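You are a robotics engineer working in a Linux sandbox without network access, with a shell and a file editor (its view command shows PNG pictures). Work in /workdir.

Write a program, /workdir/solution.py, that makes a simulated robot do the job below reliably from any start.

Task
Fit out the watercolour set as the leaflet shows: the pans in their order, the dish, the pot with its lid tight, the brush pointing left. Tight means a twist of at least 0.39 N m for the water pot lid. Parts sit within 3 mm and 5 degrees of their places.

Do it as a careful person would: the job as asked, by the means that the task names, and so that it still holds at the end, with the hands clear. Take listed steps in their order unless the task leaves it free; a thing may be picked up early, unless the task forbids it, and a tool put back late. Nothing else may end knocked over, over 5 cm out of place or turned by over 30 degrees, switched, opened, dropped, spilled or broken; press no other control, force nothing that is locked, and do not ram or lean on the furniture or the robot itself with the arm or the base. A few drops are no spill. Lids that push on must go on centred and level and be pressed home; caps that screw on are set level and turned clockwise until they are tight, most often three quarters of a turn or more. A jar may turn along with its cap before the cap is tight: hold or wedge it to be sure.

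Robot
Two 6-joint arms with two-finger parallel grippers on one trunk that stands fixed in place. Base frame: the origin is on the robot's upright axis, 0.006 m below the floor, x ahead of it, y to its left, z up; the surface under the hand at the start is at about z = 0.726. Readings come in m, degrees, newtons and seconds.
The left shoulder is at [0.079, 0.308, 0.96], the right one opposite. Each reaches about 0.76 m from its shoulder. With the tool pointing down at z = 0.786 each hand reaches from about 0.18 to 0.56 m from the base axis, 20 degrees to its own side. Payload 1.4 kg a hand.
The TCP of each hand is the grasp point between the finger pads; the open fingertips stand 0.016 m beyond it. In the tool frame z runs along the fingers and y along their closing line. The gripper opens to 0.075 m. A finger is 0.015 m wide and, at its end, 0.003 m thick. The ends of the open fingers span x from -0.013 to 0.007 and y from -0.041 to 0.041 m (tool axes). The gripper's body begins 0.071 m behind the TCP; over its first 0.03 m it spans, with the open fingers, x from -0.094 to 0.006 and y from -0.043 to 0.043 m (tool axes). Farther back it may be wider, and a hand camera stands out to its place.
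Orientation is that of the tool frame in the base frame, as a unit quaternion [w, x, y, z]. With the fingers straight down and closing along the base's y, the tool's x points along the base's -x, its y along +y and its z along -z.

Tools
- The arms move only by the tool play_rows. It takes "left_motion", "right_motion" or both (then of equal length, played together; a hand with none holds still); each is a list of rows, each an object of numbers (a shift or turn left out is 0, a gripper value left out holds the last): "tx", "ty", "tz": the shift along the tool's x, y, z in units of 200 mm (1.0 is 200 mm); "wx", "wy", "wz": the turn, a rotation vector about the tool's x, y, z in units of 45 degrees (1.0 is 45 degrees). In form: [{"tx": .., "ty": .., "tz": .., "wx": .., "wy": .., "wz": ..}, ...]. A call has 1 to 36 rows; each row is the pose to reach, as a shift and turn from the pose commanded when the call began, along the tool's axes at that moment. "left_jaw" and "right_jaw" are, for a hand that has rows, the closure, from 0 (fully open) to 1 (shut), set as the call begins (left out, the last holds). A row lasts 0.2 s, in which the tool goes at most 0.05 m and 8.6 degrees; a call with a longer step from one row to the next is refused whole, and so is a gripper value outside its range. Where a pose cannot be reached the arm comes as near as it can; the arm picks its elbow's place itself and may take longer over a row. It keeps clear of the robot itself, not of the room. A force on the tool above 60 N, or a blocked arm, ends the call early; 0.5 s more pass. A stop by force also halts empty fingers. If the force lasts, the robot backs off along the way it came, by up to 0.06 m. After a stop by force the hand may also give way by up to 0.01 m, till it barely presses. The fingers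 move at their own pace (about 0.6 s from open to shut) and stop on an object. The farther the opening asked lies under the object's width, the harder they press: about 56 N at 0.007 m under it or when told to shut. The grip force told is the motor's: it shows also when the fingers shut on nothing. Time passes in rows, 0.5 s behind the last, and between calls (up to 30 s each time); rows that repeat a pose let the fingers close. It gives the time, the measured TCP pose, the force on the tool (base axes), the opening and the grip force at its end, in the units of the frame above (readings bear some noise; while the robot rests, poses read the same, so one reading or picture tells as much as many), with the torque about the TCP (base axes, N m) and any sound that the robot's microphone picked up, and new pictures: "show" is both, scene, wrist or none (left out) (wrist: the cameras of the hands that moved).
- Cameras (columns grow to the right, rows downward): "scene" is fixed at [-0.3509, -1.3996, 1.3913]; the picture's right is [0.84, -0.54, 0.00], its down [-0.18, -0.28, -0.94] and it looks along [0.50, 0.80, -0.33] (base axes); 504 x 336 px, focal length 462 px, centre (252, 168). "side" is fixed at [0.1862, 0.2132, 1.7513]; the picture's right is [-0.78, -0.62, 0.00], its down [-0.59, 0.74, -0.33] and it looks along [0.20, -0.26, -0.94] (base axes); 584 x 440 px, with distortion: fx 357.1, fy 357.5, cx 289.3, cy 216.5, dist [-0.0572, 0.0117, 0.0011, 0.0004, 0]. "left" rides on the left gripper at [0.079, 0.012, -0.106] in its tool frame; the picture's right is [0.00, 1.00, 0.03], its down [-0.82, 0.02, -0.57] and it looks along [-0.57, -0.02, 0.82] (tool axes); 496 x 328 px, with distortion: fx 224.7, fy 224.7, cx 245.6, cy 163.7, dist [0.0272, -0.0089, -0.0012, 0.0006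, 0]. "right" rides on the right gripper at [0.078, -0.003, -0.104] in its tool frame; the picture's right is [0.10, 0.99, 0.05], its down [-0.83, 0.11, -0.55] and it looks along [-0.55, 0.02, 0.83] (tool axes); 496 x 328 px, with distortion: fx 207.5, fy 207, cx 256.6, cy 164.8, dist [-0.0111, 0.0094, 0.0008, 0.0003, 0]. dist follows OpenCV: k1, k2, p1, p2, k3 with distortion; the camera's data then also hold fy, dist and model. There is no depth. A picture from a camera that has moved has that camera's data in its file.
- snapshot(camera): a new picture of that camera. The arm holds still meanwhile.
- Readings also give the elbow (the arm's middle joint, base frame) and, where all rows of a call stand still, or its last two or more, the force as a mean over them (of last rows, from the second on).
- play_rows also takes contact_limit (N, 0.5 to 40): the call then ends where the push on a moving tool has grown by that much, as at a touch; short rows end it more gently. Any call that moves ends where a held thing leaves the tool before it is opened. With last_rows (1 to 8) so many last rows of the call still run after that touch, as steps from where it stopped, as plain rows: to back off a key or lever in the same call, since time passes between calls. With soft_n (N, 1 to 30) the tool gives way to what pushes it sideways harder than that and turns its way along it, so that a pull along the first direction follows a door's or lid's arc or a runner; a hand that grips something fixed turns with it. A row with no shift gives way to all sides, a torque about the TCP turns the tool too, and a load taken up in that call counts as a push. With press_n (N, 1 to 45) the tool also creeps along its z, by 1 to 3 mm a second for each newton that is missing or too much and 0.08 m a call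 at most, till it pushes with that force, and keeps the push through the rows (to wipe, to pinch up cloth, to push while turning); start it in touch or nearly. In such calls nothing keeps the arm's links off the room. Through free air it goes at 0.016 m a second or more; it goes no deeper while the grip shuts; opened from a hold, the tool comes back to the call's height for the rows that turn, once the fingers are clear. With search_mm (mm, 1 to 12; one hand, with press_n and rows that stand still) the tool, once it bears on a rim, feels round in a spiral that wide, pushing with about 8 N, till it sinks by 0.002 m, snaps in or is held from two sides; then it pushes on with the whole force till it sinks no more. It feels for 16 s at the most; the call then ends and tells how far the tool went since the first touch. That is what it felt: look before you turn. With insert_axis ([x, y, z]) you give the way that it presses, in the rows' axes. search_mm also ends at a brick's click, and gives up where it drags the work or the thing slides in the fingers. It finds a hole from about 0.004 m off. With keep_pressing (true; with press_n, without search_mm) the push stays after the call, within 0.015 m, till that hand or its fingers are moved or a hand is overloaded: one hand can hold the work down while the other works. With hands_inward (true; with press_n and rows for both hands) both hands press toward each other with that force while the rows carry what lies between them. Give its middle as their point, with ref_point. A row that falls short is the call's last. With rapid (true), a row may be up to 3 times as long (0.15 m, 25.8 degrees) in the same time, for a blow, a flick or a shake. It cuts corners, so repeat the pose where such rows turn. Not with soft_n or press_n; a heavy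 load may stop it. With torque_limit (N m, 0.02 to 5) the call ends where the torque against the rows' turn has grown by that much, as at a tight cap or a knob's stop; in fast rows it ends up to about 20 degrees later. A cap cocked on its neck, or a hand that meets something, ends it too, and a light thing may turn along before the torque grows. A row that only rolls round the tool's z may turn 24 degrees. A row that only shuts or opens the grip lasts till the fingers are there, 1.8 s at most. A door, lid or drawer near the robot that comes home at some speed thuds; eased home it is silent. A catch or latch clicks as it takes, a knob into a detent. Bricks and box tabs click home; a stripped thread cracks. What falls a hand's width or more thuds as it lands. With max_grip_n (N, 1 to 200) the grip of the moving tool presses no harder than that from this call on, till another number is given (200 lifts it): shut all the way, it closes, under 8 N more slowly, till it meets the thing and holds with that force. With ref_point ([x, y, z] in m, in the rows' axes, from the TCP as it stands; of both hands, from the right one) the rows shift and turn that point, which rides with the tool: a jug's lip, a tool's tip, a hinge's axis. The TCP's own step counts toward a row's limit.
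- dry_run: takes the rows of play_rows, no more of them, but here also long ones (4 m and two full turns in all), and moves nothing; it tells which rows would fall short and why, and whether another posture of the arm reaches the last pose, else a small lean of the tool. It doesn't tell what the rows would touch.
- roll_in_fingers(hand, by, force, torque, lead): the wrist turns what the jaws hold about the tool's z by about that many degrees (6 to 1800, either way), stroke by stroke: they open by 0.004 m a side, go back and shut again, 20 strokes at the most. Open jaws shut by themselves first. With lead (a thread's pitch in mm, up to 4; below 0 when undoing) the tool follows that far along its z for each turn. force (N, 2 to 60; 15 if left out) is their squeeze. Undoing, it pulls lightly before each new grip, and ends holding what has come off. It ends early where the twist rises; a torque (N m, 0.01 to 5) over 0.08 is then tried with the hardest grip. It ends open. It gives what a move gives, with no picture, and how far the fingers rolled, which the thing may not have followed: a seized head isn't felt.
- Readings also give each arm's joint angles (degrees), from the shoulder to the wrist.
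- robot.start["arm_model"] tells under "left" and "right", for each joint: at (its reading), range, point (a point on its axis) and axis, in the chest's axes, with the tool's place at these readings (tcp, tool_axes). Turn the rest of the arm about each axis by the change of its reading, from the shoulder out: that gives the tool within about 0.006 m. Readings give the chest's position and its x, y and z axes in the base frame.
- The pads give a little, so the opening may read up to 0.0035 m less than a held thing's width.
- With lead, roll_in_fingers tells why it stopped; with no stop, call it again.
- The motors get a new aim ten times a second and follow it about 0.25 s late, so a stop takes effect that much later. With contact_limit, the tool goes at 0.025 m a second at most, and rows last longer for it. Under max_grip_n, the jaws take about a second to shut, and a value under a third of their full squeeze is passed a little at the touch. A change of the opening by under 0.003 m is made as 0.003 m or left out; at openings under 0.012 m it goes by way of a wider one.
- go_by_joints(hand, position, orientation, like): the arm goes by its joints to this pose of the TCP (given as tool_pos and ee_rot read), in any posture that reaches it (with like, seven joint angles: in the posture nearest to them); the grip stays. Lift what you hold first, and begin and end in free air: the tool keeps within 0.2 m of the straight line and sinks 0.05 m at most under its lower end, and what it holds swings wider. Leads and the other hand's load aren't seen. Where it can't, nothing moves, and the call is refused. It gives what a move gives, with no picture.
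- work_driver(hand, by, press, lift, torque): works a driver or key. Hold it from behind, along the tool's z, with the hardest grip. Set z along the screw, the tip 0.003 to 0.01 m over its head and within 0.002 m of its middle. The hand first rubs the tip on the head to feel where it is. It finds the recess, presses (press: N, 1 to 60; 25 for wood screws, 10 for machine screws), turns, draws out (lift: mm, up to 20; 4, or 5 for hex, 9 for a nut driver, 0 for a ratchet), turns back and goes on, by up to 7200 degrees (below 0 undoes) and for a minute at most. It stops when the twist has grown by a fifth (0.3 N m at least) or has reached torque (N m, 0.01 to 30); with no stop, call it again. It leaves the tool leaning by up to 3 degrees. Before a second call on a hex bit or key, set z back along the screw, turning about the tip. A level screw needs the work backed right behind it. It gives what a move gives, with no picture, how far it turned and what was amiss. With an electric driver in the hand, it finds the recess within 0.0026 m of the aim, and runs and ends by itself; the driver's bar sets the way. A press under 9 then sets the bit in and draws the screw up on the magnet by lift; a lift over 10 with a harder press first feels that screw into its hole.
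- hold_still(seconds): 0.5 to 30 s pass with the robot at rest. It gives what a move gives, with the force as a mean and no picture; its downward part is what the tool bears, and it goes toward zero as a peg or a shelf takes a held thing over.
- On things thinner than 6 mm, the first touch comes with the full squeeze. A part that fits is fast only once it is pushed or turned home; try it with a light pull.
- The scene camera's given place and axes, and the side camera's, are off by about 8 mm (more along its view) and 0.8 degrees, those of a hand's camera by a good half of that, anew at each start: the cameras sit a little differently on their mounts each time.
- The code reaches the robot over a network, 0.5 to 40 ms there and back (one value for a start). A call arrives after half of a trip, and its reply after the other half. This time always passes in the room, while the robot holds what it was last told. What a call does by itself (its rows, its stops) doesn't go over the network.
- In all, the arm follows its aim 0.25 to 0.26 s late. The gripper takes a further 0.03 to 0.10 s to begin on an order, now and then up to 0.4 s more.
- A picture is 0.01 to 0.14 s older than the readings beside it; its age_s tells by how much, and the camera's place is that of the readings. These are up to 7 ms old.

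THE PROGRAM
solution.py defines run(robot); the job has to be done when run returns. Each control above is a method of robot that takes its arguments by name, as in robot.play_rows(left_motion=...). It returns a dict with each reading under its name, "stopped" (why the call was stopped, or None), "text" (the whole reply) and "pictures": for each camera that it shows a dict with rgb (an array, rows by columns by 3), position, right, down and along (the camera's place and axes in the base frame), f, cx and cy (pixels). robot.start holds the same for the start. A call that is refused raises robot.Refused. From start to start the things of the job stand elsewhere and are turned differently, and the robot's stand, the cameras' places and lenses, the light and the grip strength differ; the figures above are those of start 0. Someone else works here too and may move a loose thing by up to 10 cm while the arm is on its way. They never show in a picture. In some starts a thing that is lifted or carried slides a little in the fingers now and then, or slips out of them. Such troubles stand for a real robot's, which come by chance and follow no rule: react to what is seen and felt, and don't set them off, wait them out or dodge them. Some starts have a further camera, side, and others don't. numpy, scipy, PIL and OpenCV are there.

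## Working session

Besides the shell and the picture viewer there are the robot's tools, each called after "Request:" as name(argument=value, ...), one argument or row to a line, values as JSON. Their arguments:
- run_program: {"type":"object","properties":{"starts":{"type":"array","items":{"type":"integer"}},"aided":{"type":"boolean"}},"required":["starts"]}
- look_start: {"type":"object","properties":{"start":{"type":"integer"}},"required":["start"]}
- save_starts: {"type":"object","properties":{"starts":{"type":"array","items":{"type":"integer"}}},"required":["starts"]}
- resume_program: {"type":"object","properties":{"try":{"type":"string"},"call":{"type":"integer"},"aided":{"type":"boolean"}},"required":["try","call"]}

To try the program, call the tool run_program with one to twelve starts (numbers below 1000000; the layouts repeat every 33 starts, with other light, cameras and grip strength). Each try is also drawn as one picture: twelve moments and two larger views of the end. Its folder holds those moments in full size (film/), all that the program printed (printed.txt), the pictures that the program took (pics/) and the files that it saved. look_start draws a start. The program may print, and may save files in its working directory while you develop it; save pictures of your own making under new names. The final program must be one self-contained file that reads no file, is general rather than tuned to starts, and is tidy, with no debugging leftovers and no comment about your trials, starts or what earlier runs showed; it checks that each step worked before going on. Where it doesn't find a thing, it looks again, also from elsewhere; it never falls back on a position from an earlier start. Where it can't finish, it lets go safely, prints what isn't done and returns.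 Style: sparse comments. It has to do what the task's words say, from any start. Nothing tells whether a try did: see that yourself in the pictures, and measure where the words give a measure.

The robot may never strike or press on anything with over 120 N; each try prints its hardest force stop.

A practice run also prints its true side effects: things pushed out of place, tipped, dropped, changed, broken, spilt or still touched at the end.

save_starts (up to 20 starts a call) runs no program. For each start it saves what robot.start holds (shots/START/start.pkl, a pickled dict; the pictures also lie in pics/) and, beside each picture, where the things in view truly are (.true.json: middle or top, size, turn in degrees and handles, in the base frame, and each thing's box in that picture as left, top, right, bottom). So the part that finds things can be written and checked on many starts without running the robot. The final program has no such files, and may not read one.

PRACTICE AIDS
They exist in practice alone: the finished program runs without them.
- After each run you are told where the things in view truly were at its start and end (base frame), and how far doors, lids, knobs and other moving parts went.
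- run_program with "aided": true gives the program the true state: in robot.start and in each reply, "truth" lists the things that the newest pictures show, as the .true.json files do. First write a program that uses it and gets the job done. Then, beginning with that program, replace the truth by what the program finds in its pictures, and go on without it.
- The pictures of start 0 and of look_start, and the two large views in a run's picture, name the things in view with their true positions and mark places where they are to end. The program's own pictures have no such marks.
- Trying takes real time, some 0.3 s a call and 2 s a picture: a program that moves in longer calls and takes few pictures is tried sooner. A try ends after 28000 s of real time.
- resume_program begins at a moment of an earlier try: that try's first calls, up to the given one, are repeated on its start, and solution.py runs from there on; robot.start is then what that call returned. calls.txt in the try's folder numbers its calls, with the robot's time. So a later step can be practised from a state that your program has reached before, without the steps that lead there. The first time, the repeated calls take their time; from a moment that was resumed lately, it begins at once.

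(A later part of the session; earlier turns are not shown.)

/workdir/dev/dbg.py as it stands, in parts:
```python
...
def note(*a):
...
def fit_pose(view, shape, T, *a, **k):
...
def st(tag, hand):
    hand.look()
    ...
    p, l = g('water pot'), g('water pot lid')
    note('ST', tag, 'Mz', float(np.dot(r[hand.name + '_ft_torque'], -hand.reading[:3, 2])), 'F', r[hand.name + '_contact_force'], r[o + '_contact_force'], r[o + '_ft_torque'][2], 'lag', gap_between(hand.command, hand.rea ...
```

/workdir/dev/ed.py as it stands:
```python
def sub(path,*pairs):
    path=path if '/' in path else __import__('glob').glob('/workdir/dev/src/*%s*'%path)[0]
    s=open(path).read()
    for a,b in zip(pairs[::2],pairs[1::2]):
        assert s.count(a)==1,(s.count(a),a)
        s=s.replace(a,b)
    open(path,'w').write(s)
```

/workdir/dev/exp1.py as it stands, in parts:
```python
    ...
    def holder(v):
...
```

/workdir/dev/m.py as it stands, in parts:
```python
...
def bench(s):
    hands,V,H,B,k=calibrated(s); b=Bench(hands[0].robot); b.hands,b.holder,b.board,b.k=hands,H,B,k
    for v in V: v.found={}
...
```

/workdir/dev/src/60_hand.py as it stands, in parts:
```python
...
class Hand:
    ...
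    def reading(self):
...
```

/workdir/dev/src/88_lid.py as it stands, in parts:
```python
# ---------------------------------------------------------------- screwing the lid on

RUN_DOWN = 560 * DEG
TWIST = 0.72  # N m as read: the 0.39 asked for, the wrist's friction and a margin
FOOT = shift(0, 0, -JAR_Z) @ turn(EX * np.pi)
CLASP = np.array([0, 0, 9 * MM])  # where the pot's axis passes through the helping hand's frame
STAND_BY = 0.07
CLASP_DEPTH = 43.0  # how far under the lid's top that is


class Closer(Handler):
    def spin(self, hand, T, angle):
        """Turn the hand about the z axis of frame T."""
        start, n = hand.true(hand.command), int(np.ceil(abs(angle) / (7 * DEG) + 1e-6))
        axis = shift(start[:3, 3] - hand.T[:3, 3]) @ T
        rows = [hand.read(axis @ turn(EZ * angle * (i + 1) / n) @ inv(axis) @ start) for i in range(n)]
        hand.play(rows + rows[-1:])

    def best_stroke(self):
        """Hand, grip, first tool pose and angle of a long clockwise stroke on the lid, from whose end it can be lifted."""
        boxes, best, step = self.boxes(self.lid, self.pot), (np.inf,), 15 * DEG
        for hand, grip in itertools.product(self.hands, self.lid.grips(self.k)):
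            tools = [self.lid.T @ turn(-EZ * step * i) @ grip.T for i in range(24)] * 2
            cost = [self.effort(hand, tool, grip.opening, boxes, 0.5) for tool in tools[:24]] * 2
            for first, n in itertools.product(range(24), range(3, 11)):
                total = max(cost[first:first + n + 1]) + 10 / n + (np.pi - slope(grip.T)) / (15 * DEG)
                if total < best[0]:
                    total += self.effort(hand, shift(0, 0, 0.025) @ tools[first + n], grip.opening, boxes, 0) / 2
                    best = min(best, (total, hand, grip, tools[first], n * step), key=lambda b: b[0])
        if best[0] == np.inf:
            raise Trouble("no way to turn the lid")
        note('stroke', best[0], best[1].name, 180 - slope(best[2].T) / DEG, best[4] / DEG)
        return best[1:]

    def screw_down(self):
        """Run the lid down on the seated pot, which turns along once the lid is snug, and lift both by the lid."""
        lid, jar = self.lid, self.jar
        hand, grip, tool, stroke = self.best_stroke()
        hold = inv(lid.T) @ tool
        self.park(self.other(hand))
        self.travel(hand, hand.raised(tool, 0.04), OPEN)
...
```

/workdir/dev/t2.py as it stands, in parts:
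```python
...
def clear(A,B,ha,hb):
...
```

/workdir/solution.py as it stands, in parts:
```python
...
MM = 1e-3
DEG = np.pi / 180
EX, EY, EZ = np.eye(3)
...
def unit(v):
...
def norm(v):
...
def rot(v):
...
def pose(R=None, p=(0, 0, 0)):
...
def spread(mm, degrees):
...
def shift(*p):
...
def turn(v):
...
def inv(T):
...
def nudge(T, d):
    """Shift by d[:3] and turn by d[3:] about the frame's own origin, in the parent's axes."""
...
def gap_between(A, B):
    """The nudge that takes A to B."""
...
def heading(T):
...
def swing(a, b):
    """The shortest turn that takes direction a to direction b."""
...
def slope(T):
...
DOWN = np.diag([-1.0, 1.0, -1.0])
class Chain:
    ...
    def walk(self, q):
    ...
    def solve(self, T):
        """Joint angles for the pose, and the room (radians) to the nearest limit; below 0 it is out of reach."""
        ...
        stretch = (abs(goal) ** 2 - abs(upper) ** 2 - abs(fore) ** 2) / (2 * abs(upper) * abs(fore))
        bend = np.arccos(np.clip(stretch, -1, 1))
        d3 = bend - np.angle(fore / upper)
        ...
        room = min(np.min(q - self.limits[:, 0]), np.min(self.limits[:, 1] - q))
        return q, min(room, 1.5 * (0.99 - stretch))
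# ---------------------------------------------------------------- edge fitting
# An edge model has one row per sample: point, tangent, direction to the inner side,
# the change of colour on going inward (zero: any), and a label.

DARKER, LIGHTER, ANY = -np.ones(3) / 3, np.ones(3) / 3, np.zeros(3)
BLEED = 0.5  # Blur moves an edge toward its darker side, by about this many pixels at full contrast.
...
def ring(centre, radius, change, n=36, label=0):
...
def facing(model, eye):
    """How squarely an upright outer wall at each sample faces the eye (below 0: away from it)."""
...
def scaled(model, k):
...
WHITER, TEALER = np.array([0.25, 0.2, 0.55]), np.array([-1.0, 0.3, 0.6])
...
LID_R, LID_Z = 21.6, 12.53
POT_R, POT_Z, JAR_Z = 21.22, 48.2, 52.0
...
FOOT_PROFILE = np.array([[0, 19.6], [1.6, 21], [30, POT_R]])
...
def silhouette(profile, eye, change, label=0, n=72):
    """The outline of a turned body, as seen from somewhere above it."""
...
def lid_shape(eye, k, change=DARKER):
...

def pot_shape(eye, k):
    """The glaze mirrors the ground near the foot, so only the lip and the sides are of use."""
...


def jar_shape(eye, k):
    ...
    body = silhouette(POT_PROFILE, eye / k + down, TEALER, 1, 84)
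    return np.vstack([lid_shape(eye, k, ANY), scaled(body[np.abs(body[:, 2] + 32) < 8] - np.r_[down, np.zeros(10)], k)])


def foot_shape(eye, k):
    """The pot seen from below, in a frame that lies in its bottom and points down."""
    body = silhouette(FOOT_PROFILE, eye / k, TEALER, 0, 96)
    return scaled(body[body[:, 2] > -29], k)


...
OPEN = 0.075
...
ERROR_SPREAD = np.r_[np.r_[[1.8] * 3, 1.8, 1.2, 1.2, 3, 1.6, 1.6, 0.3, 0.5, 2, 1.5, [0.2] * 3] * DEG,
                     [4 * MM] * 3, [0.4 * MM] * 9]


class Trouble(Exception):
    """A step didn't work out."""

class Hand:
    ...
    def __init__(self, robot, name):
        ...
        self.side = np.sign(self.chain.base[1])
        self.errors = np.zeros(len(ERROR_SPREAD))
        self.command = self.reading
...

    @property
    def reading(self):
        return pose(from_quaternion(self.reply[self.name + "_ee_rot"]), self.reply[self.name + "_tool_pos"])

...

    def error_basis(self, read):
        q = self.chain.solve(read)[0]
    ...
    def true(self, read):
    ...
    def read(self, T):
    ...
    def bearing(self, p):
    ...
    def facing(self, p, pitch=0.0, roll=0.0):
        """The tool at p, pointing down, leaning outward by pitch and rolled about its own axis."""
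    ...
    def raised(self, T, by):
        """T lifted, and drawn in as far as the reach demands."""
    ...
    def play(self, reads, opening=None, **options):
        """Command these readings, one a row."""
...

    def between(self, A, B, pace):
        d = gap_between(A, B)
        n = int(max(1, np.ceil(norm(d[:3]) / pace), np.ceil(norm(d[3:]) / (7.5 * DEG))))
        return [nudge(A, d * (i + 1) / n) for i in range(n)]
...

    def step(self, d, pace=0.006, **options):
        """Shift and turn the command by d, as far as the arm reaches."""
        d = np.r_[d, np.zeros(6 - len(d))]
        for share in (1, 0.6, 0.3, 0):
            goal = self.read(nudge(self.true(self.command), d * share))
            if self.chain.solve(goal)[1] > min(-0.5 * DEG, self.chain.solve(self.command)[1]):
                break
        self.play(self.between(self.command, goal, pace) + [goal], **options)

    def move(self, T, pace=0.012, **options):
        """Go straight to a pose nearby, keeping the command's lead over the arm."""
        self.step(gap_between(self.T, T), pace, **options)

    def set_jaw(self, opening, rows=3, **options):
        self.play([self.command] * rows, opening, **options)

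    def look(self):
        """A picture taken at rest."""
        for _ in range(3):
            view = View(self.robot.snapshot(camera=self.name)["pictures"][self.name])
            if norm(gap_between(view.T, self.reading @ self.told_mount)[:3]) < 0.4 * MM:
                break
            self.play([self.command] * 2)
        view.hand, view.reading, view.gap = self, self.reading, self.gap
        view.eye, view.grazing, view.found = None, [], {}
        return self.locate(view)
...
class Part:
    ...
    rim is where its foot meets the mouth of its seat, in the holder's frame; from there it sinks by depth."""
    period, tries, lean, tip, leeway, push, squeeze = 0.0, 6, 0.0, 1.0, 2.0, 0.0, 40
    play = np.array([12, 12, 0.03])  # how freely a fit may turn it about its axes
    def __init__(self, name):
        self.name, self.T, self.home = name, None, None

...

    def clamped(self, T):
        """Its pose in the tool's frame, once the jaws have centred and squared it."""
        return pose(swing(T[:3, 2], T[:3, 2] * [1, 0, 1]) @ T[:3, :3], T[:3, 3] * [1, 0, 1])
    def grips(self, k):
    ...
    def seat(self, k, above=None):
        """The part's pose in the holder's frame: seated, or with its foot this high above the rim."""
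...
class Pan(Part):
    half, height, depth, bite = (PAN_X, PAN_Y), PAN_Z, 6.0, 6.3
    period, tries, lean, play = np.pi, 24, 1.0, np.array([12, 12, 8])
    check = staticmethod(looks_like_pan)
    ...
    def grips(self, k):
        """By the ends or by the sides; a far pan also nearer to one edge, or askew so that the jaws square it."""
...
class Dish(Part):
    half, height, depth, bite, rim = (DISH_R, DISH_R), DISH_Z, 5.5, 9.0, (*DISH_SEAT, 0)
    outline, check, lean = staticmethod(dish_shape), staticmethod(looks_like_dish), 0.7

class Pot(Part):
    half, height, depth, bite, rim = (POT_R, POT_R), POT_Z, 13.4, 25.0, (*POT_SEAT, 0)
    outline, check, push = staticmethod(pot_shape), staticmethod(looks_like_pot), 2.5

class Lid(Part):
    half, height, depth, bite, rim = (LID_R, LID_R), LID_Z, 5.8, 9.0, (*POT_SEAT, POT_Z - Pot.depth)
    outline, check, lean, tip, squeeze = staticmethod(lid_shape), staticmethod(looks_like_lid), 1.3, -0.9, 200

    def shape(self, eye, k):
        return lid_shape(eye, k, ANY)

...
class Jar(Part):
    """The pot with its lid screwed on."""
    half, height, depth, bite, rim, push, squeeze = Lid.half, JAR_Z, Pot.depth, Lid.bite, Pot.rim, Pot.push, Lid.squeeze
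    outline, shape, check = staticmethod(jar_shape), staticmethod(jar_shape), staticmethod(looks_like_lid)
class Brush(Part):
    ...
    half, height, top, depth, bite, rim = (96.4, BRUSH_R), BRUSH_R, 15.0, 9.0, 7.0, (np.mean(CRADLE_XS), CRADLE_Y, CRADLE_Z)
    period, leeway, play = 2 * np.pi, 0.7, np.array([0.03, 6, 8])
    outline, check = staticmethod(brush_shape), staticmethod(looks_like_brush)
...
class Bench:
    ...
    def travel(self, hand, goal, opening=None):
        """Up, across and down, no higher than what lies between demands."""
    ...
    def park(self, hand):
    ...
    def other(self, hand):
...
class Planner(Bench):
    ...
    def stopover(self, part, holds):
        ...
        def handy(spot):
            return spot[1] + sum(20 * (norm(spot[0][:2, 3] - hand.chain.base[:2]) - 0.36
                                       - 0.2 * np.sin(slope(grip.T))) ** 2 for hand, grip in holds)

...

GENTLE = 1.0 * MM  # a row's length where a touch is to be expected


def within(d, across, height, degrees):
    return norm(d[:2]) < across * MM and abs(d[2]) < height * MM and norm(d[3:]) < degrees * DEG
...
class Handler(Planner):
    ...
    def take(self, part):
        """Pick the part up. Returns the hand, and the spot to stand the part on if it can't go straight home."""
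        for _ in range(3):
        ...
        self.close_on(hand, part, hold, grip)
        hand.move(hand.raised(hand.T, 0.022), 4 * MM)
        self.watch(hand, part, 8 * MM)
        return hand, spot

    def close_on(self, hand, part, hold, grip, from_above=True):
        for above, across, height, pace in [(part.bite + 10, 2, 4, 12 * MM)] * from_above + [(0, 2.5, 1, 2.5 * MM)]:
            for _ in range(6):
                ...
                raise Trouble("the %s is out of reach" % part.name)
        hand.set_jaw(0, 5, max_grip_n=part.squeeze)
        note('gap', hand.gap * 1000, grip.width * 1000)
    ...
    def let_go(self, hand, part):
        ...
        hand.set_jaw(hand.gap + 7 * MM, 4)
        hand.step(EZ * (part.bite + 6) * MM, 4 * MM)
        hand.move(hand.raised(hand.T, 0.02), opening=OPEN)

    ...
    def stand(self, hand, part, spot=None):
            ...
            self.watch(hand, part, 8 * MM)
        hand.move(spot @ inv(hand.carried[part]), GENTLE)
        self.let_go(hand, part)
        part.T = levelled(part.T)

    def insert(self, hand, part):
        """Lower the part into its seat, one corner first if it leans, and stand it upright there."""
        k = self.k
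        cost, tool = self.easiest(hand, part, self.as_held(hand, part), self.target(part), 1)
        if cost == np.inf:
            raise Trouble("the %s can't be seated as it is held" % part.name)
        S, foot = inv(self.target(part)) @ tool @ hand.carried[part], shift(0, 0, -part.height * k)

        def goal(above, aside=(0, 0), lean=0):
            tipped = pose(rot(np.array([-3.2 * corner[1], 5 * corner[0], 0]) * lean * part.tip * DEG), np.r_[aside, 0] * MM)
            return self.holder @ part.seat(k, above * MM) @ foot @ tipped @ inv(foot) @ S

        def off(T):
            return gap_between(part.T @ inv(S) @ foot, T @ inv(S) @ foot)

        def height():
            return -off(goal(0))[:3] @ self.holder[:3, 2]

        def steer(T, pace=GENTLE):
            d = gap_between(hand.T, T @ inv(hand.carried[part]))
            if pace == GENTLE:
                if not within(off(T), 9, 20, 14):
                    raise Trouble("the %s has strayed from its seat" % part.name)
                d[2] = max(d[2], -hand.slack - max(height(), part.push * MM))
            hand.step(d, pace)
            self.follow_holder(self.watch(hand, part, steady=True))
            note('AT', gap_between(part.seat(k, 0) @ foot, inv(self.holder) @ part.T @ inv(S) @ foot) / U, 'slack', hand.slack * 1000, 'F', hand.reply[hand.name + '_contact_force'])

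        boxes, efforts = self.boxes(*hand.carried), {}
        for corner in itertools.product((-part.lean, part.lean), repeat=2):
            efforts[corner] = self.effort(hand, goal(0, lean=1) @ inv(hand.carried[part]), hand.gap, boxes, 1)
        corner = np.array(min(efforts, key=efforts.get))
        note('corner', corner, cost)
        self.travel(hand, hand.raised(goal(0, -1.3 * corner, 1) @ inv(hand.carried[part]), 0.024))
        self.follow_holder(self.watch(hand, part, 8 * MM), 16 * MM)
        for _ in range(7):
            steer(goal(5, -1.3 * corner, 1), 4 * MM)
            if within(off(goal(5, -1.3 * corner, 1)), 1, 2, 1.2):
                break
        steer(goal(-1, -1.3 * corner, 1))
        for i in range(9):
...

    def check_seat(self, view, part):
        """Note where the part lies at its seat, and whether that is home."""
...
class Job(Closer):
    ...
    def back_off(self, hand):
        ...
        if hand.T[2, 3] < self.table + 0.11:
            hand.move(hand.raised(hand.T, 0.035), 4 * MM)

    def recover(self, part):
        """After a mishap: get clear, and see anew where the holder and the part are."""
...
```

View /workdir/dev/a.png

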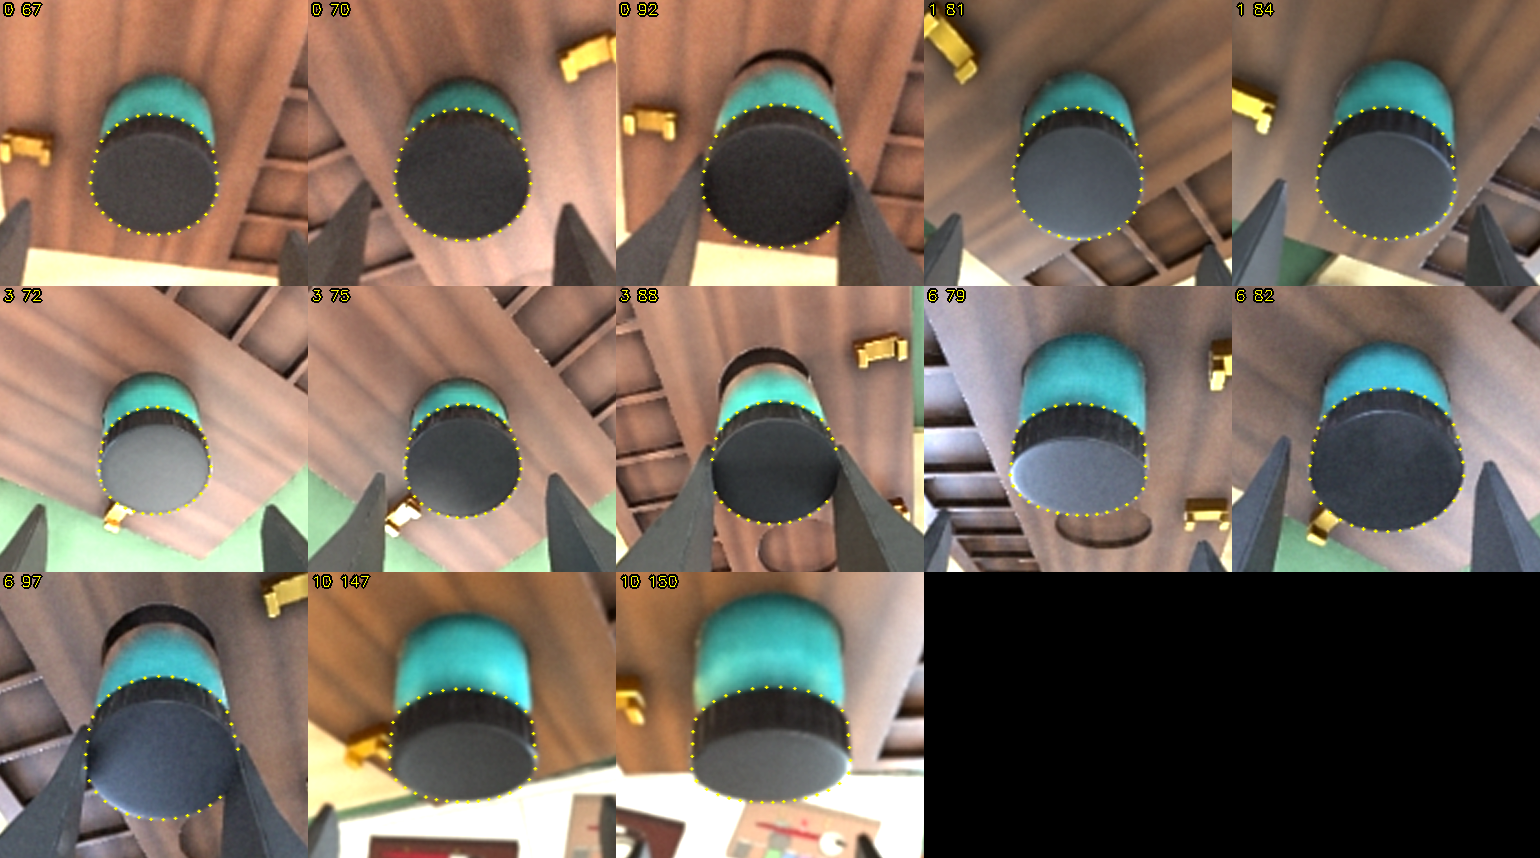

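```bash
cd /workdir/dev && cp -r src /tmp/src_bak1 && python3 - <<'E'
from ed import sub
import re
def cut(path,a,b,new):
    import glob
    p=glob.glob('/workdir/dev/src/*%s*'%path)[0]; s=open(p).read(); i=s.index(a); j=s.index(b,i) if b else len(s)
    open(p,'w').write(s[:i]+new+s[j:])
open('ed.py','a').write('''def cut(path,a,b,new):
    import glob
    p=glob.glob('/workdir/dev/src/*%s*'%path)[0]; s=open(p).read(); assert s.count(a)==1,a; i=s.index(a); j=s.index(b,i+1) if b else len(s)
    open(p,'w').write(s[:i]+new+s[j:])
''')
sub('kin','np.clip(stretch, -1, 1)','np.clip(stretch, -1, 0.995)',
'''        return q, min(room, 1.5 * (0.99 - stretch))
''','''        return q, min(room, 1.5 * (0.99 - stretch))

    def nearest(self, T, more=0):
        """The pose with the joints turned on by more, as far as they go."""
        return self.walk(np.clip(self.solve(T)[0] + more, *self.limits.T))[0]
''')
sub('hand','''[4 * MM] * 3, [0.4 * MM] * 9]
''','''[4 * MM] * 3, [0.4 * MM] * 9]
# Friction makes each joint trail its command. After a run-up from above, all trail by a known amount.
RUN_UP = np.array([0.1, -1.05, -0.3, 1.35, 1.3, 1.45]) * DEG
TRAIL = np.array([0, 0.27, 0.05, -0.33, -0.43, -0.55]) * DEG
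''','self.errors = np.zeros(len(ERROR_SPREAD))','self.errors, self.lead = np.zeros(len(ERROR_SPREAD)), np.zeros(6)')
cut('hand','    @property\n    def slack','    def error_basis','')
cut('hand','    def step(self','    def set_jaw','''    def step(self, d, pace=0.006, **options):
        """Shift the command by d."""
        goal = self.chain.nearest(self.read(self.raised(shift(d) @ self.true(self.command), 0)))
        self.play(self.between(self.command, goal, pace) + [goal], **options)

    def command_for(self, T, more=0):
        return self.chain.nearest(self.read(nudge(T, self.lead)), TRAIL + more)

    def move(self, T, **options):
        """Go exactly to a pose nearby, in free air."""
        above, goal = self.command_for(T, RUN_UP), self.command_for(T)
        self.play(self.between(self.command, above, 7 * MM) + [above] + self.between(above, goal, 2 * MM) + [goal], **options)
        most = spread(2.5, 0.8)
        note('miss', gap_between(self.T, T) / U, 'lead', self.lead / U, 'trail', (self.chain.solve(self.command)[0] - self.chain.solve(self.reading)[0]) / DEG)
        self.lead = np.clip(self.lead + 0.35 * np.clip(gap_between(self.T, T), -most, most), -most, most)

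    def lower(self, *poses):
        """Go on downward through these poses, slowly enough for a touch."""
        rows = [self.command]
        for T in poses:
            rows += self.between(rows[-1], self.command_for(T), 0.9 * MM, 1.5 * DEG)
            rows += rows[-1:]
        self.play(rows[1:])

''')
sub('hand','def between(self, A, B, pace):','def between(self, A, B, pace, rate=7.5 * DEG):','np.ceil(norm(d[3:]) / (7.5 * DEG))','np.ceil(norm(d[3:]) / rate)')
sub('shapes','body = silhouette(FOOT_PROFILE, eye / k, TEALER, 0, 96)','body = silhouette(FOOT_PROFILE, eye / k, (-0.7, -0.1, -0.2), 0, 96)')
sub('parts','    period, tries, lean, tip, leeway, push, squeeze = 0.0, 6, 0.0, 1.0, 2.0, 0.0, 40','    period, tries, aside, tip, squeeze = 0.0, 6, 2.4, 5.0, 40',
'self.name, self.T, self.home = name, None, None','self.name, self.T, self.home, self.failures = name, None, None, 0',
'''    def clamped(self, T):
        """Its''','''    def entries(self, sight):
        """Ways to slide it into its seat, each with the tilt that goes with it. The camera is least sure along its sight."""
        return [(way, np.cross(EZ, way) * self.tip * DEG) for way in np.outer((1, -1), unit(sight * [1, 1, 0]))]

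    def clamped(self, T):
        """Its''',
'period, tries, lean, play = np.pi, 24, 1.0, np.array([12, 12, 8])','period, tries, aside, play = np.pi, 24, 1.7, np.array([12, 12, 8])',
'''    def clamped(self, T):
        across''','''    def entries(self, sight):
        return [(np.array([x, y, 0]), np.array([-3.2 * y, 5 * x, 0]) * DEG) for x, y in itertools.product((-1, 1), repeat=2)]

    def clamped(self, T):
        across''',
'outline, check, lean = staticmethod(dish_shape), staticmethod(looks_like_dish), 0.7','outline, check, tip = staticmethod(dish_shape), staticmethod(looks_like_dish), 4.0',
'outline, check, push = staticmethod(pot_shape), staticmethod(looks_like_pot), 2.5','outline, check = staticmethod(pot_shape), staticmethod(looks_like_pot)',
'outline, check, lean, tip, squeeze = staticmethod(lid_shape), staticmethod(looks_like_lid), 1.3, -0.9, 200','outline, check, tip, squeeze = staticmethod(lid_shape), staticmethod(looks_like_lid), -6.5, 200',
'half, height, depth, bite, rim, push, squeeze = Lid.half, JAR_Z, Pot.depth, Lid.bite, Pot.rim, Pot.push, Lid.squeeze','half, height, depth, bite, rim, squeeze = Lid.half, JAR_Z, Pot.depth, Lid.bite, Pot.rim, Lid.squeeze',
'period, leeway, play = 2 * np.pi, 0.7, np.array([0.03, 6, 8])','period, play = 2 * np.pi, np.array([0.03, 6, 8])',
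'''    def clamped(self, T):
        return pose(swing(T[:3, 0]''','''    def entries(self, sight):
        return [(np.zeros(3), np.zeros(3))]

    def clamped(self, T):
        return pose(swing(T[:3, 0]''',
'        return lid_shape(eye, k, ANY)','        return glossy_lid_shape(eye, k)')
sub('shapes','''def pot_shape(eye''','''def glossy_lid_shape(eye, k):
    """Glare can make the lid's top lighter than the holder, and lighter than the lid's own wall."""
    top = ring((0, 0, -0.2), LID_R - 0.2, LIGHTER, 36, 1)
    return np.vstack([lid_shape(eye, k, ANY), scaled(top[facing(top, eye / k) > 0.2], k)])


def pot_shape(eye''','np.vstack([lid_shape(eye, k, ANY), scaled(body','np.vstack([glossy_lid_shape(eye, k), scaled(body')
sub('handle',"""GENTLE = 1.0 * MM  # a row's length where a touch is to be expected


""",'',
'        hand.move(hand.raised(hand.T, 0.022), 4 * MM)\n','        hand.step(EZ * 0.026, 4 * MM)\n',
'''        hand.step(EZ * (part.bite + 6) * MM, 4 * MM)
        hand.move(hand.raised(hand.T, 0.02), opening=OPEN)''','''        hand.step(EZ * (part.bite + 10) * MM, 4 * MM)
        hand.step(EZ * 0.02, 0.01, opening=OPEN)''',
'        hand.move(spot @ inv(hand.carried[part]), GENTLE)\n','''        tool = spot @ inv(hand.carried[part])
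        hand.move(shift(0, 0, 6 * MM) @ tool)
        hand.lower(shift(0, 0, -MM) @ tool)
''')
cut('handle','        for above, across, height, pace in','        hand.set_jaw(0, 5','''        for above, height in [(part.bite + 8, 4)] * from_above + [(0, 1.3)]:
            for _ in range(5):
                hand.move(hand.raised(part.T @ hold, above * MM), opening=grip.opening)
                self.watch(hand, part)
                d = gap_between(hand.T, hand.raised(part.T @ hold, above * MM))
                note('reach', above, d / U)
                if within(d, 2.5, height, 2):
                    break
            if not within(d, 6, 4, 6):
                raise Trouble("the %s is out of reach" % part.name)
''')
cut('handle','    def insert(self','    def check_seat','''    def insert(self, hand, part):
        """Dip one edge of the part into its seat, slide that edge to the wall, and stand the part upright there."""
        k, sunk = self.k, part.sunk(self.k)
        cost, tool = self.easiest(hand, part, self.as_held(hand, part), self.target(part), 1)
        if cost == np.inf:
            raise Trouble("the %s can't be seated as it is held" % part.name)
        S, foot = inv(self.target(part)) @ tool @ hand.carried[part], shift(0, 0, -part.height * k)

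        def goal(above, aside, tilt=(0, 0, 0)):
            return self.holder @ part.seat(k, above) @ foot @ pose(rot(tilt), aside * MM) @ inv(foot) @ S @ inv(hand.carried[part])

        def height():
            return (inv(self.holder @ part.seat(k, 0) @ foot) @ hand.T @ hand.carried[part] @ inv(S) @ foot)[2, 3]

        def look():
            self.follow_holder(self.watch(hand, part, steady=True))
            note('AT', gap_between(part.seat(k, 0) @ foot, inv(self.holder) @ part.T @ inv(S) @ foot) / U, 'F', hand.reply[hand.name + '_contact_force'])

        boxes, entries = self.boxes(part), part.entries((inv(self.target(part)) @ tool @ hand.mount)[:3, 3])
        efforts = [self.effort(hand, goal(0, 0 * way, tilt), hand.gap, boxes, 1) for way, tilt in entries]
        entries = [entries[i] for i in np.argsort(efforts) if efforts[i] <= min(efforts) + 4]
        note('entry', entries[0][0], cost, np.array(efforts))
        self.travel(hand, hand.raised(goal(0, np.zeros(3), entries[0][1]), 0.024))
        self.follow_holder(self.watch(hand, part, 8 * MM), 16 * MM)
        for wide, (way, tilt) in zip((1, 1.2, 1.4, 1.6), itertools.cycle(entries)):
            short, past = -part.aside * wide * way, 1.1 * wide ** 2 * way
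            for _ in range(5):
                hand.move(goal(6 * MM, short, tilt))
                look()
                if within(gap_between(hand.T, goal(6 * MM, short, tilt)), 1.2, 2, 1):
                    break
            hand.lower(goal(-MM, short, tilt), goal(-3.3 * MM, past, tilt))
            for _ in range(6):
                before = height()
                hand.lower(goal(max(before - 4.5 * MM, -sunk - 0.7 * MM), past))
                note('sink', before * 1000, height() * 1000)
                if height() > before - MM or height() < MM - sunk:
                    break
            look()
            if height() < -0.62 * sunk:
                return
            hand.step(EZ * 0.012, 3 * MM)
        raise Trouble("the %s doesn't go in" % part.name)

''')
open('src/88_lid.py','w').write('''# ---------------------------------------------------------------- screwing the lid on

RUN_DOWN = 560 * DEG
TWIST = 0.72  # N m as read: the 0.39 asked for, the wrist's friction and a margin
STROKE = 50 * DEG
STAND_BY = 0.07


class Closer(Handler):
    def spin(self, hand, T, angle):
        """Turn the hand about the z axis of frame T."""
        start, n = hand.true(hand.command), int(np.ceil(abs(angle) / (7 * DEG) + 1e-6))
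        axis = shift(start[:3, 3] - hand.T[:3, 3]) @ T
        rows = [hand.chain.nearest(hand.read(axis @ turn(EZ * angle * (i + 1) / n) @ inv(axis) @ start)) for i in range(n)]
        hand.play(rows + rows[-1:])

    def best_stroke(self):
        """Hand, grip, first tool pose and angle of a long clockwise stroke on the lid, from whose end it can be lifted."""
        boxes, best, step = self.boxes(self.jar), (np.inf,), 15 * DEG
        for hand, grip in itertools.product(self.hands, self.jar.grips(self.k)):
            tools = [self.jar.T @ turn(-EZ * step * i) @ grip.T for i in range(24)] * 2
            cost = [self.effort(hand, tool, grip.opening, boxes, 0.5) for tool in tools[:24]] * 2
            for first, n in itertools.product(range(24), range(2, 11)):
                total = max(cost[first:first + n + 1]) + 10 / n + (np.pi - slope(grip.T)) / (15 * DEG)
                if total < best[0]:
                    total += self.effort(hand, shift(0, 0, 0.025) @ tools[first + n], grip.opening, boxes, 0) / 2
                    best = min(best, (total, hand, grip, tools[first], n * step), key=lambda b: b[0])
        if best[0] == np.inf:
            raise Trouble("no way to turn the lid")
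        note('stroke', best[0], best[1].name, 180 - slope(best[2].T) / DEG, best[4] / DEG)
        return best[1:]

    def screw_down(self):
        """Run the lid down on the seated pot, which turns along once the lid is snug, and lift both by the lid."""
        jar = self.jar
        hand, grip, tool, stroke = self.best_stroke()
        hold = inv(jar.T) @ tool
        self.park(self.other(hand))
        self.travel(hand, hand.raised(tool, 0.04), OPEN)
        self.watch(hand, jar, 18 * MM)
        for i in range(min(int(np.ceil(RUN_DOWN / stroke)), 6)):
            if i:
                hand.carried.clear()
                hand.set_jaw(grip.opening + 6 * MM)
                self.spin(hand, jar.T, stroke)
                self.watch(hand, jar, 8 * MM)
            self.close_on(hand, jar, hold, grip, not i)
            hand.step(-EZ * 3.5 * MM, MM)
            self.spin(hand, hand.T @ hand.carried[jar], -stroke)
            st('stroke', hand)
        hand.step(EZ * 0.02, 2 * MM)
        hand.step(EZ * 0.018, 4 * MM)
        view = self.watch(hand, jar, 8 * MM)
        self.follow_holder(view, 16 * MM)
        left = fit_pose(view, lambda eye: pot_shape(eye, self.k), self.holder @ self.pot.seat(self.k), spread(3, 1), 4 * MM)
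        note('left behind', left.support)
        if left.support > 0.7:
            self.parts[9:10], self.pot.T, self.lid.T, self.lid.home = [self.pot, self.lid], left.T, jar.T, None
            hand.carried[self.lid] = hand.carried.pop(jar)
            raise Trouble("the lid hasn't caught the thread")

    def clasp(self, T, back=0.0):
        """The helping hand at the foot of the closed pot. It comes along T's x and from below, clear of the other hand."""
        return T @ pose(rot(-EY * 113 * DEG) @ DOWN, -44 * self.k * EZ) @ shift(0, 0, -7 * MM - back)

    def meeting(self, hand):
        """A low pose for the closed pot at which both hands have room, and the pose of the hand that holds it there."""
        helper, grip, boxes = self.other(hand), inv(hand.carried[self.jar]), self.boxes(self.jar)
        best = (np.inf,)
        for z, x, y in itertools.product(np.arange(0.18, 0.3, 0.02), np.arange(0.28, 0.53, 0.05), np.arange(0.25, -0.2, -0.05)):
            p = np.array([x, y * hand.side, self.table + z])
            cost, T = 12 * z, pose(rot(EZ * helper.bearing(p)) @ rot(EY * 25 * DEG), p)
            for back in (STAND_BY, STAND_BY / 2, 0):
                low = shift(0, 0, -0.012) @ self.clasp(T, back)
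                cost += self.effort(helper, low, OPEN, boxes, 0) if cost < best[0] else 0
            for away in np.array([0, -20, 20, -40, 40, -60, 60, -80, 80]) * DEG:
                total, middle = cost + away ** 2, T @ turn(EZ * (away - heading(grip)))
                for a in (-STROKE / 2, STROKE / 2):
                    total += self.effort(hand, middle @ turn(EZ * a) @ grip, hand.gap, boxes, 0) if total < best[0] else 0
                best = min(best, (total, T, middle @ grip), key=lambda b: b[0])
        if best[0] == np.inf:
            raise Trouble("no room for both hands at the pot")
        note('meeting', best[0], best[1][:3, 3] * 1000, heading(inv(best[1]) @ best[2]) / DEG)
        return best[1:]

    def clasp_pot(self, helper, T):
        """Guide the helping hand round the pot by its own camera."""
        foot = shift(0, 0, -JAR_Z * self.k) @ turn(EX * np.pi)

        def seen(search):
            view = helper.look()
            fit = fit_pose(view, lambda eye: foot_shape(eye, self.k), T @ foot, spread(10, np.array([1.5, 1.5, 0.03])),
                           search, reaches=(5, 4, 3, 2, 1.5), plane=view.T)
            note('foot', fit.support, fit.count, gap_between(T @ foot, fit.T) / U)
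            if fit.support < 0.5:
                raise Trouble("the helping hand doesn't see the pot")
            return fit.T @ inv(foot)

        T = seen(0.03)
        for back, close in ((0.03, 3), (0, 1.8)):
            for _ in range(4):
                helper.move(self.clasp(T, back))
                T = seen(8 * MM)
                note('clasp', gap_between(helper.T, self.clasp(T, back)) / U)
                if within(gap_between(helper.T, self.clasp(T, back)), close, 2.5, 2):
                    break

    def twist(self, hand, helper):
        """One stroke, in small steps, with the pot held fast. Tells whether the lid came tight."""
        helper.set_jaw(0, 5, max_grip_n=200)
        st('clasped %.1f' % (helper.gap * 1000), hand)
        if abs(helper.gap - 2 * POT_R * self.k + 1.5 * MM) > 3.5 * MM:
            raise Trouble("the helping hand missed the pot")
        for _ in range(10):
            self.spin(hand, hand.T @ hand.carried[self.jar], -STROKE / 10)
            st('twist', hand)
            if -np.dot(hand.reply[hand.name + "_ft_torque"], -(hand.reading @ hand.carried[self.jar])[:3, 2]) > TWIST:
                return True
        return False

    def tighten(self, hand):
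        """One hand holds the pot from the side while the other turns the lid."""
        helper = self.other(hand)
        T, tool = self.meeting(hand)
        self.park(helper)
        self.travel(hand, tool)
        self.travel(helper, self.clasp(T, STAND_BY), OPEN)
        stand_by = helper.T
        try:
            self.clasp_pot(helper, T)
            for back in [STROKE / 2] + [STROKE] * 14:
                self.spin(hand, hand.T @ hand.carried[self.jar], back)
                self.tight = self.twist(hand, helper)
                if self.tight:
                    break
                helper.set_jaw(helper.gap + 0.016, 4)
        finally:
            helper.set_jaw(OPEN, 5)
            helper.step(gap_between(helper.T, stand_by)[:3])
            self.park(helper)
        self.watch(hand, self.jar, 8 * MM)
''')
sub('job','hand.move(hand.raised(hand.T, 0.035), 4 * MM)','hand.step(EZ * 0.035, 4 * MM)')
cut('job','    def recover(self',None,'''    def holding(self, part):
        return next((hand for hand in self.hands if part in hand.carried), None)

    def recover(self, part):
        """After a mishap: get clear, and see anew where the holder and the part are."""
        for hand in self.hands:
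            self.back_off(hand)
        at_seat = part.T is not None and norm(gap_between(part.T, self.target(part))[:2]) < 0.015
        self.find_holder_again()
        if hand := self.holding(part):
            return self.watch(hand, part, 12 * MM) if part.failures % 2 else self.stand(hand, part)
        if at_seat:
            with contextlib.suppress(Trouble):
                return self.inspect(part)
        self.search([part])

    def advance(self, part):
        """Bring the part one stage nearer to being fitted."""
        loose, spot = part is self.jar and not self.tight, None
        if part.T is None:
            self.search([part])
        if loose and part.home is not None:
            self.screw_down()
        elif not self.holding(part):
            spot = self.take(part)
        if loose:
            self.tighten(self.holding(part))
        if spot is None:
            self.put(self.holding(part), part)
        else:
            self.stand(self.holding(part), part, spot)

    def undone(self):
        if self.lid in self.parts and self.lid.home is not None:
            self.parts[9:11], self.jar.T, self.jar.home = [self.jar], self.lid.T, self.lid.home
        return [part for part in self.parts if part.home is None or part is self.jar and not self.tight]

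    def next_part(self):
        """The first part that is still to do. A pan that gives trouble waits for the other pans."""
        todo = [part for part in self.undone() if part.failures < 8 and (part is not self.lid or self.pot.home is not None)]
        return min(todo, key=lambda part: part.failures // 2 if part in self.pans else np.inf, default=None)

    def work(self):
        upset = None
        for _ in range(120):
            part = upset if upset in self.parts else self.next_part()
            if part is None:
                break
            try:
                self.recover(part) if upset else self.advance(part)
                upset = None
            except Trouble as trouble:
                note('TROUBLE', trouble)
                part.failures += 1
                upset = part if part.failures <= 8 else None

    def survey(self):
        views = self.calibrate()
        self.read_leaflet(views)
        with contextlib.suppress(Trouble):
            self.search(self.parts, views)
''')
sub('handle','Returns the hand, and the spot to stand the part on','Returns the spot to stand it on','        return hand, spot\n','        return spot\n')
E
cat > exp9.py <<'E'
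TWIST = 1.5
def run(robot):
    b = Job(robot); b.survey()
    for p in b.pans[2:]: p.failures = 9
    b.work()
    for h in b.hands: b.park(h)
    print([p.name for p in b.undone() if p not in b.pans[2:]])
E
cat > mk.sh <<'E'
cd /workdir/dev; for f in src/*.py $1 dbg.py; do cat $f; echo; echo; done > ../solution.py; python3 -c "import ast;ast.parse(open('../solution.py').read())"
E
sh mk.sh exp9.py
cat > t.py <<'E'
from m import *
import time,m
m.note=lambda *a: print(*[np.round(x,2) if not isinstance(x,str) else x for x in a])
for s in(0,1,10):
    b,V=bench(s); b.parts[9:11]=[b.jar]; b.jar.T=b.holder@b.jar.seat(b.k)
    t=time.time(); hand,grip,tool,stroke=b.best_stroke(); hand.carried[b.jar]=inv(grip.T)@turn(EZ*1.0); T,tool=b.meeting(hand); h=b.other(hand)
    print(time.time()-t,b.table,hand.chain.solve(hand.read(tool))[0]/DEG,h.chain.solve(h.read(b.clasp(T,STAND_BY)))[0]/DEG)
E
python3 t.py
```

```text
Traceback (most recent call last):
  File "/workdir/dev/t.py", line 6, in <module>
    t=time.time(); hand,grip,tool,stroke=b.best_stroke(); hand.carried[b.jar]=inv(grip.T)@turn(EZ*1.0); T,tool=b.meeting(hand); h=b.other(hand)
                                         ^^^^^^^^^^^^^
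AttributeError: 'Bench' object has no attribute 'best_stroke'
```

```bash
cd /workdir/dev && sed -i 's/b=Bench(hands\[0\].robot)/b=Job(hands[0].robot)/' m.py && python3 - <<'E'
from ed import *
sub('lid','if -np.dot(hand.reply[hand.name + "_ft_torque"], -(hand.reading','if np.dot(hand.reply[hand.name + "_ft_torque"], (hand.reading')
sub('./dbg.py',"-hand.reading[:3, 2])), 'F'","(hand.reading @ list(hand.carried.values())[0])[:3, 2])), 'F'")
E
sh mk.sh exp9.py; python3 t.py
```

```text
stroke 1.01 right 0.0 150.0
meeting 3.03 [ 380.   -250.    907.36] -40.0
0.8711733818054199 0.7273581546267077 [  4.328  25.811  89.166  78.306  70.049 -77.285] [ 60.576  42.752 125.31  -77.819  89.819  -1.784]
stroke 1.0 right 0.0 150.0
meeting 3.33 [ 330.   -250.    915.57] -40.0
1.174844741821289 0.7155691657593163 [  3.955  14.195 102.163  77.325  67.128 -74.927] [ 64.267  38.308 132.668 -79.425  88.701   1.124]
stroke 4.67 left 35.0 75.0
meeting 3.43 [380.   250.   893.27] 60.0
0.8326606750488281 0.713265861151714 [ -9.26   17.493 111.093  50.993  40.652 -67.885] [ 58.306  46.723 124.79  -76.973  90.367  -1.247]
```

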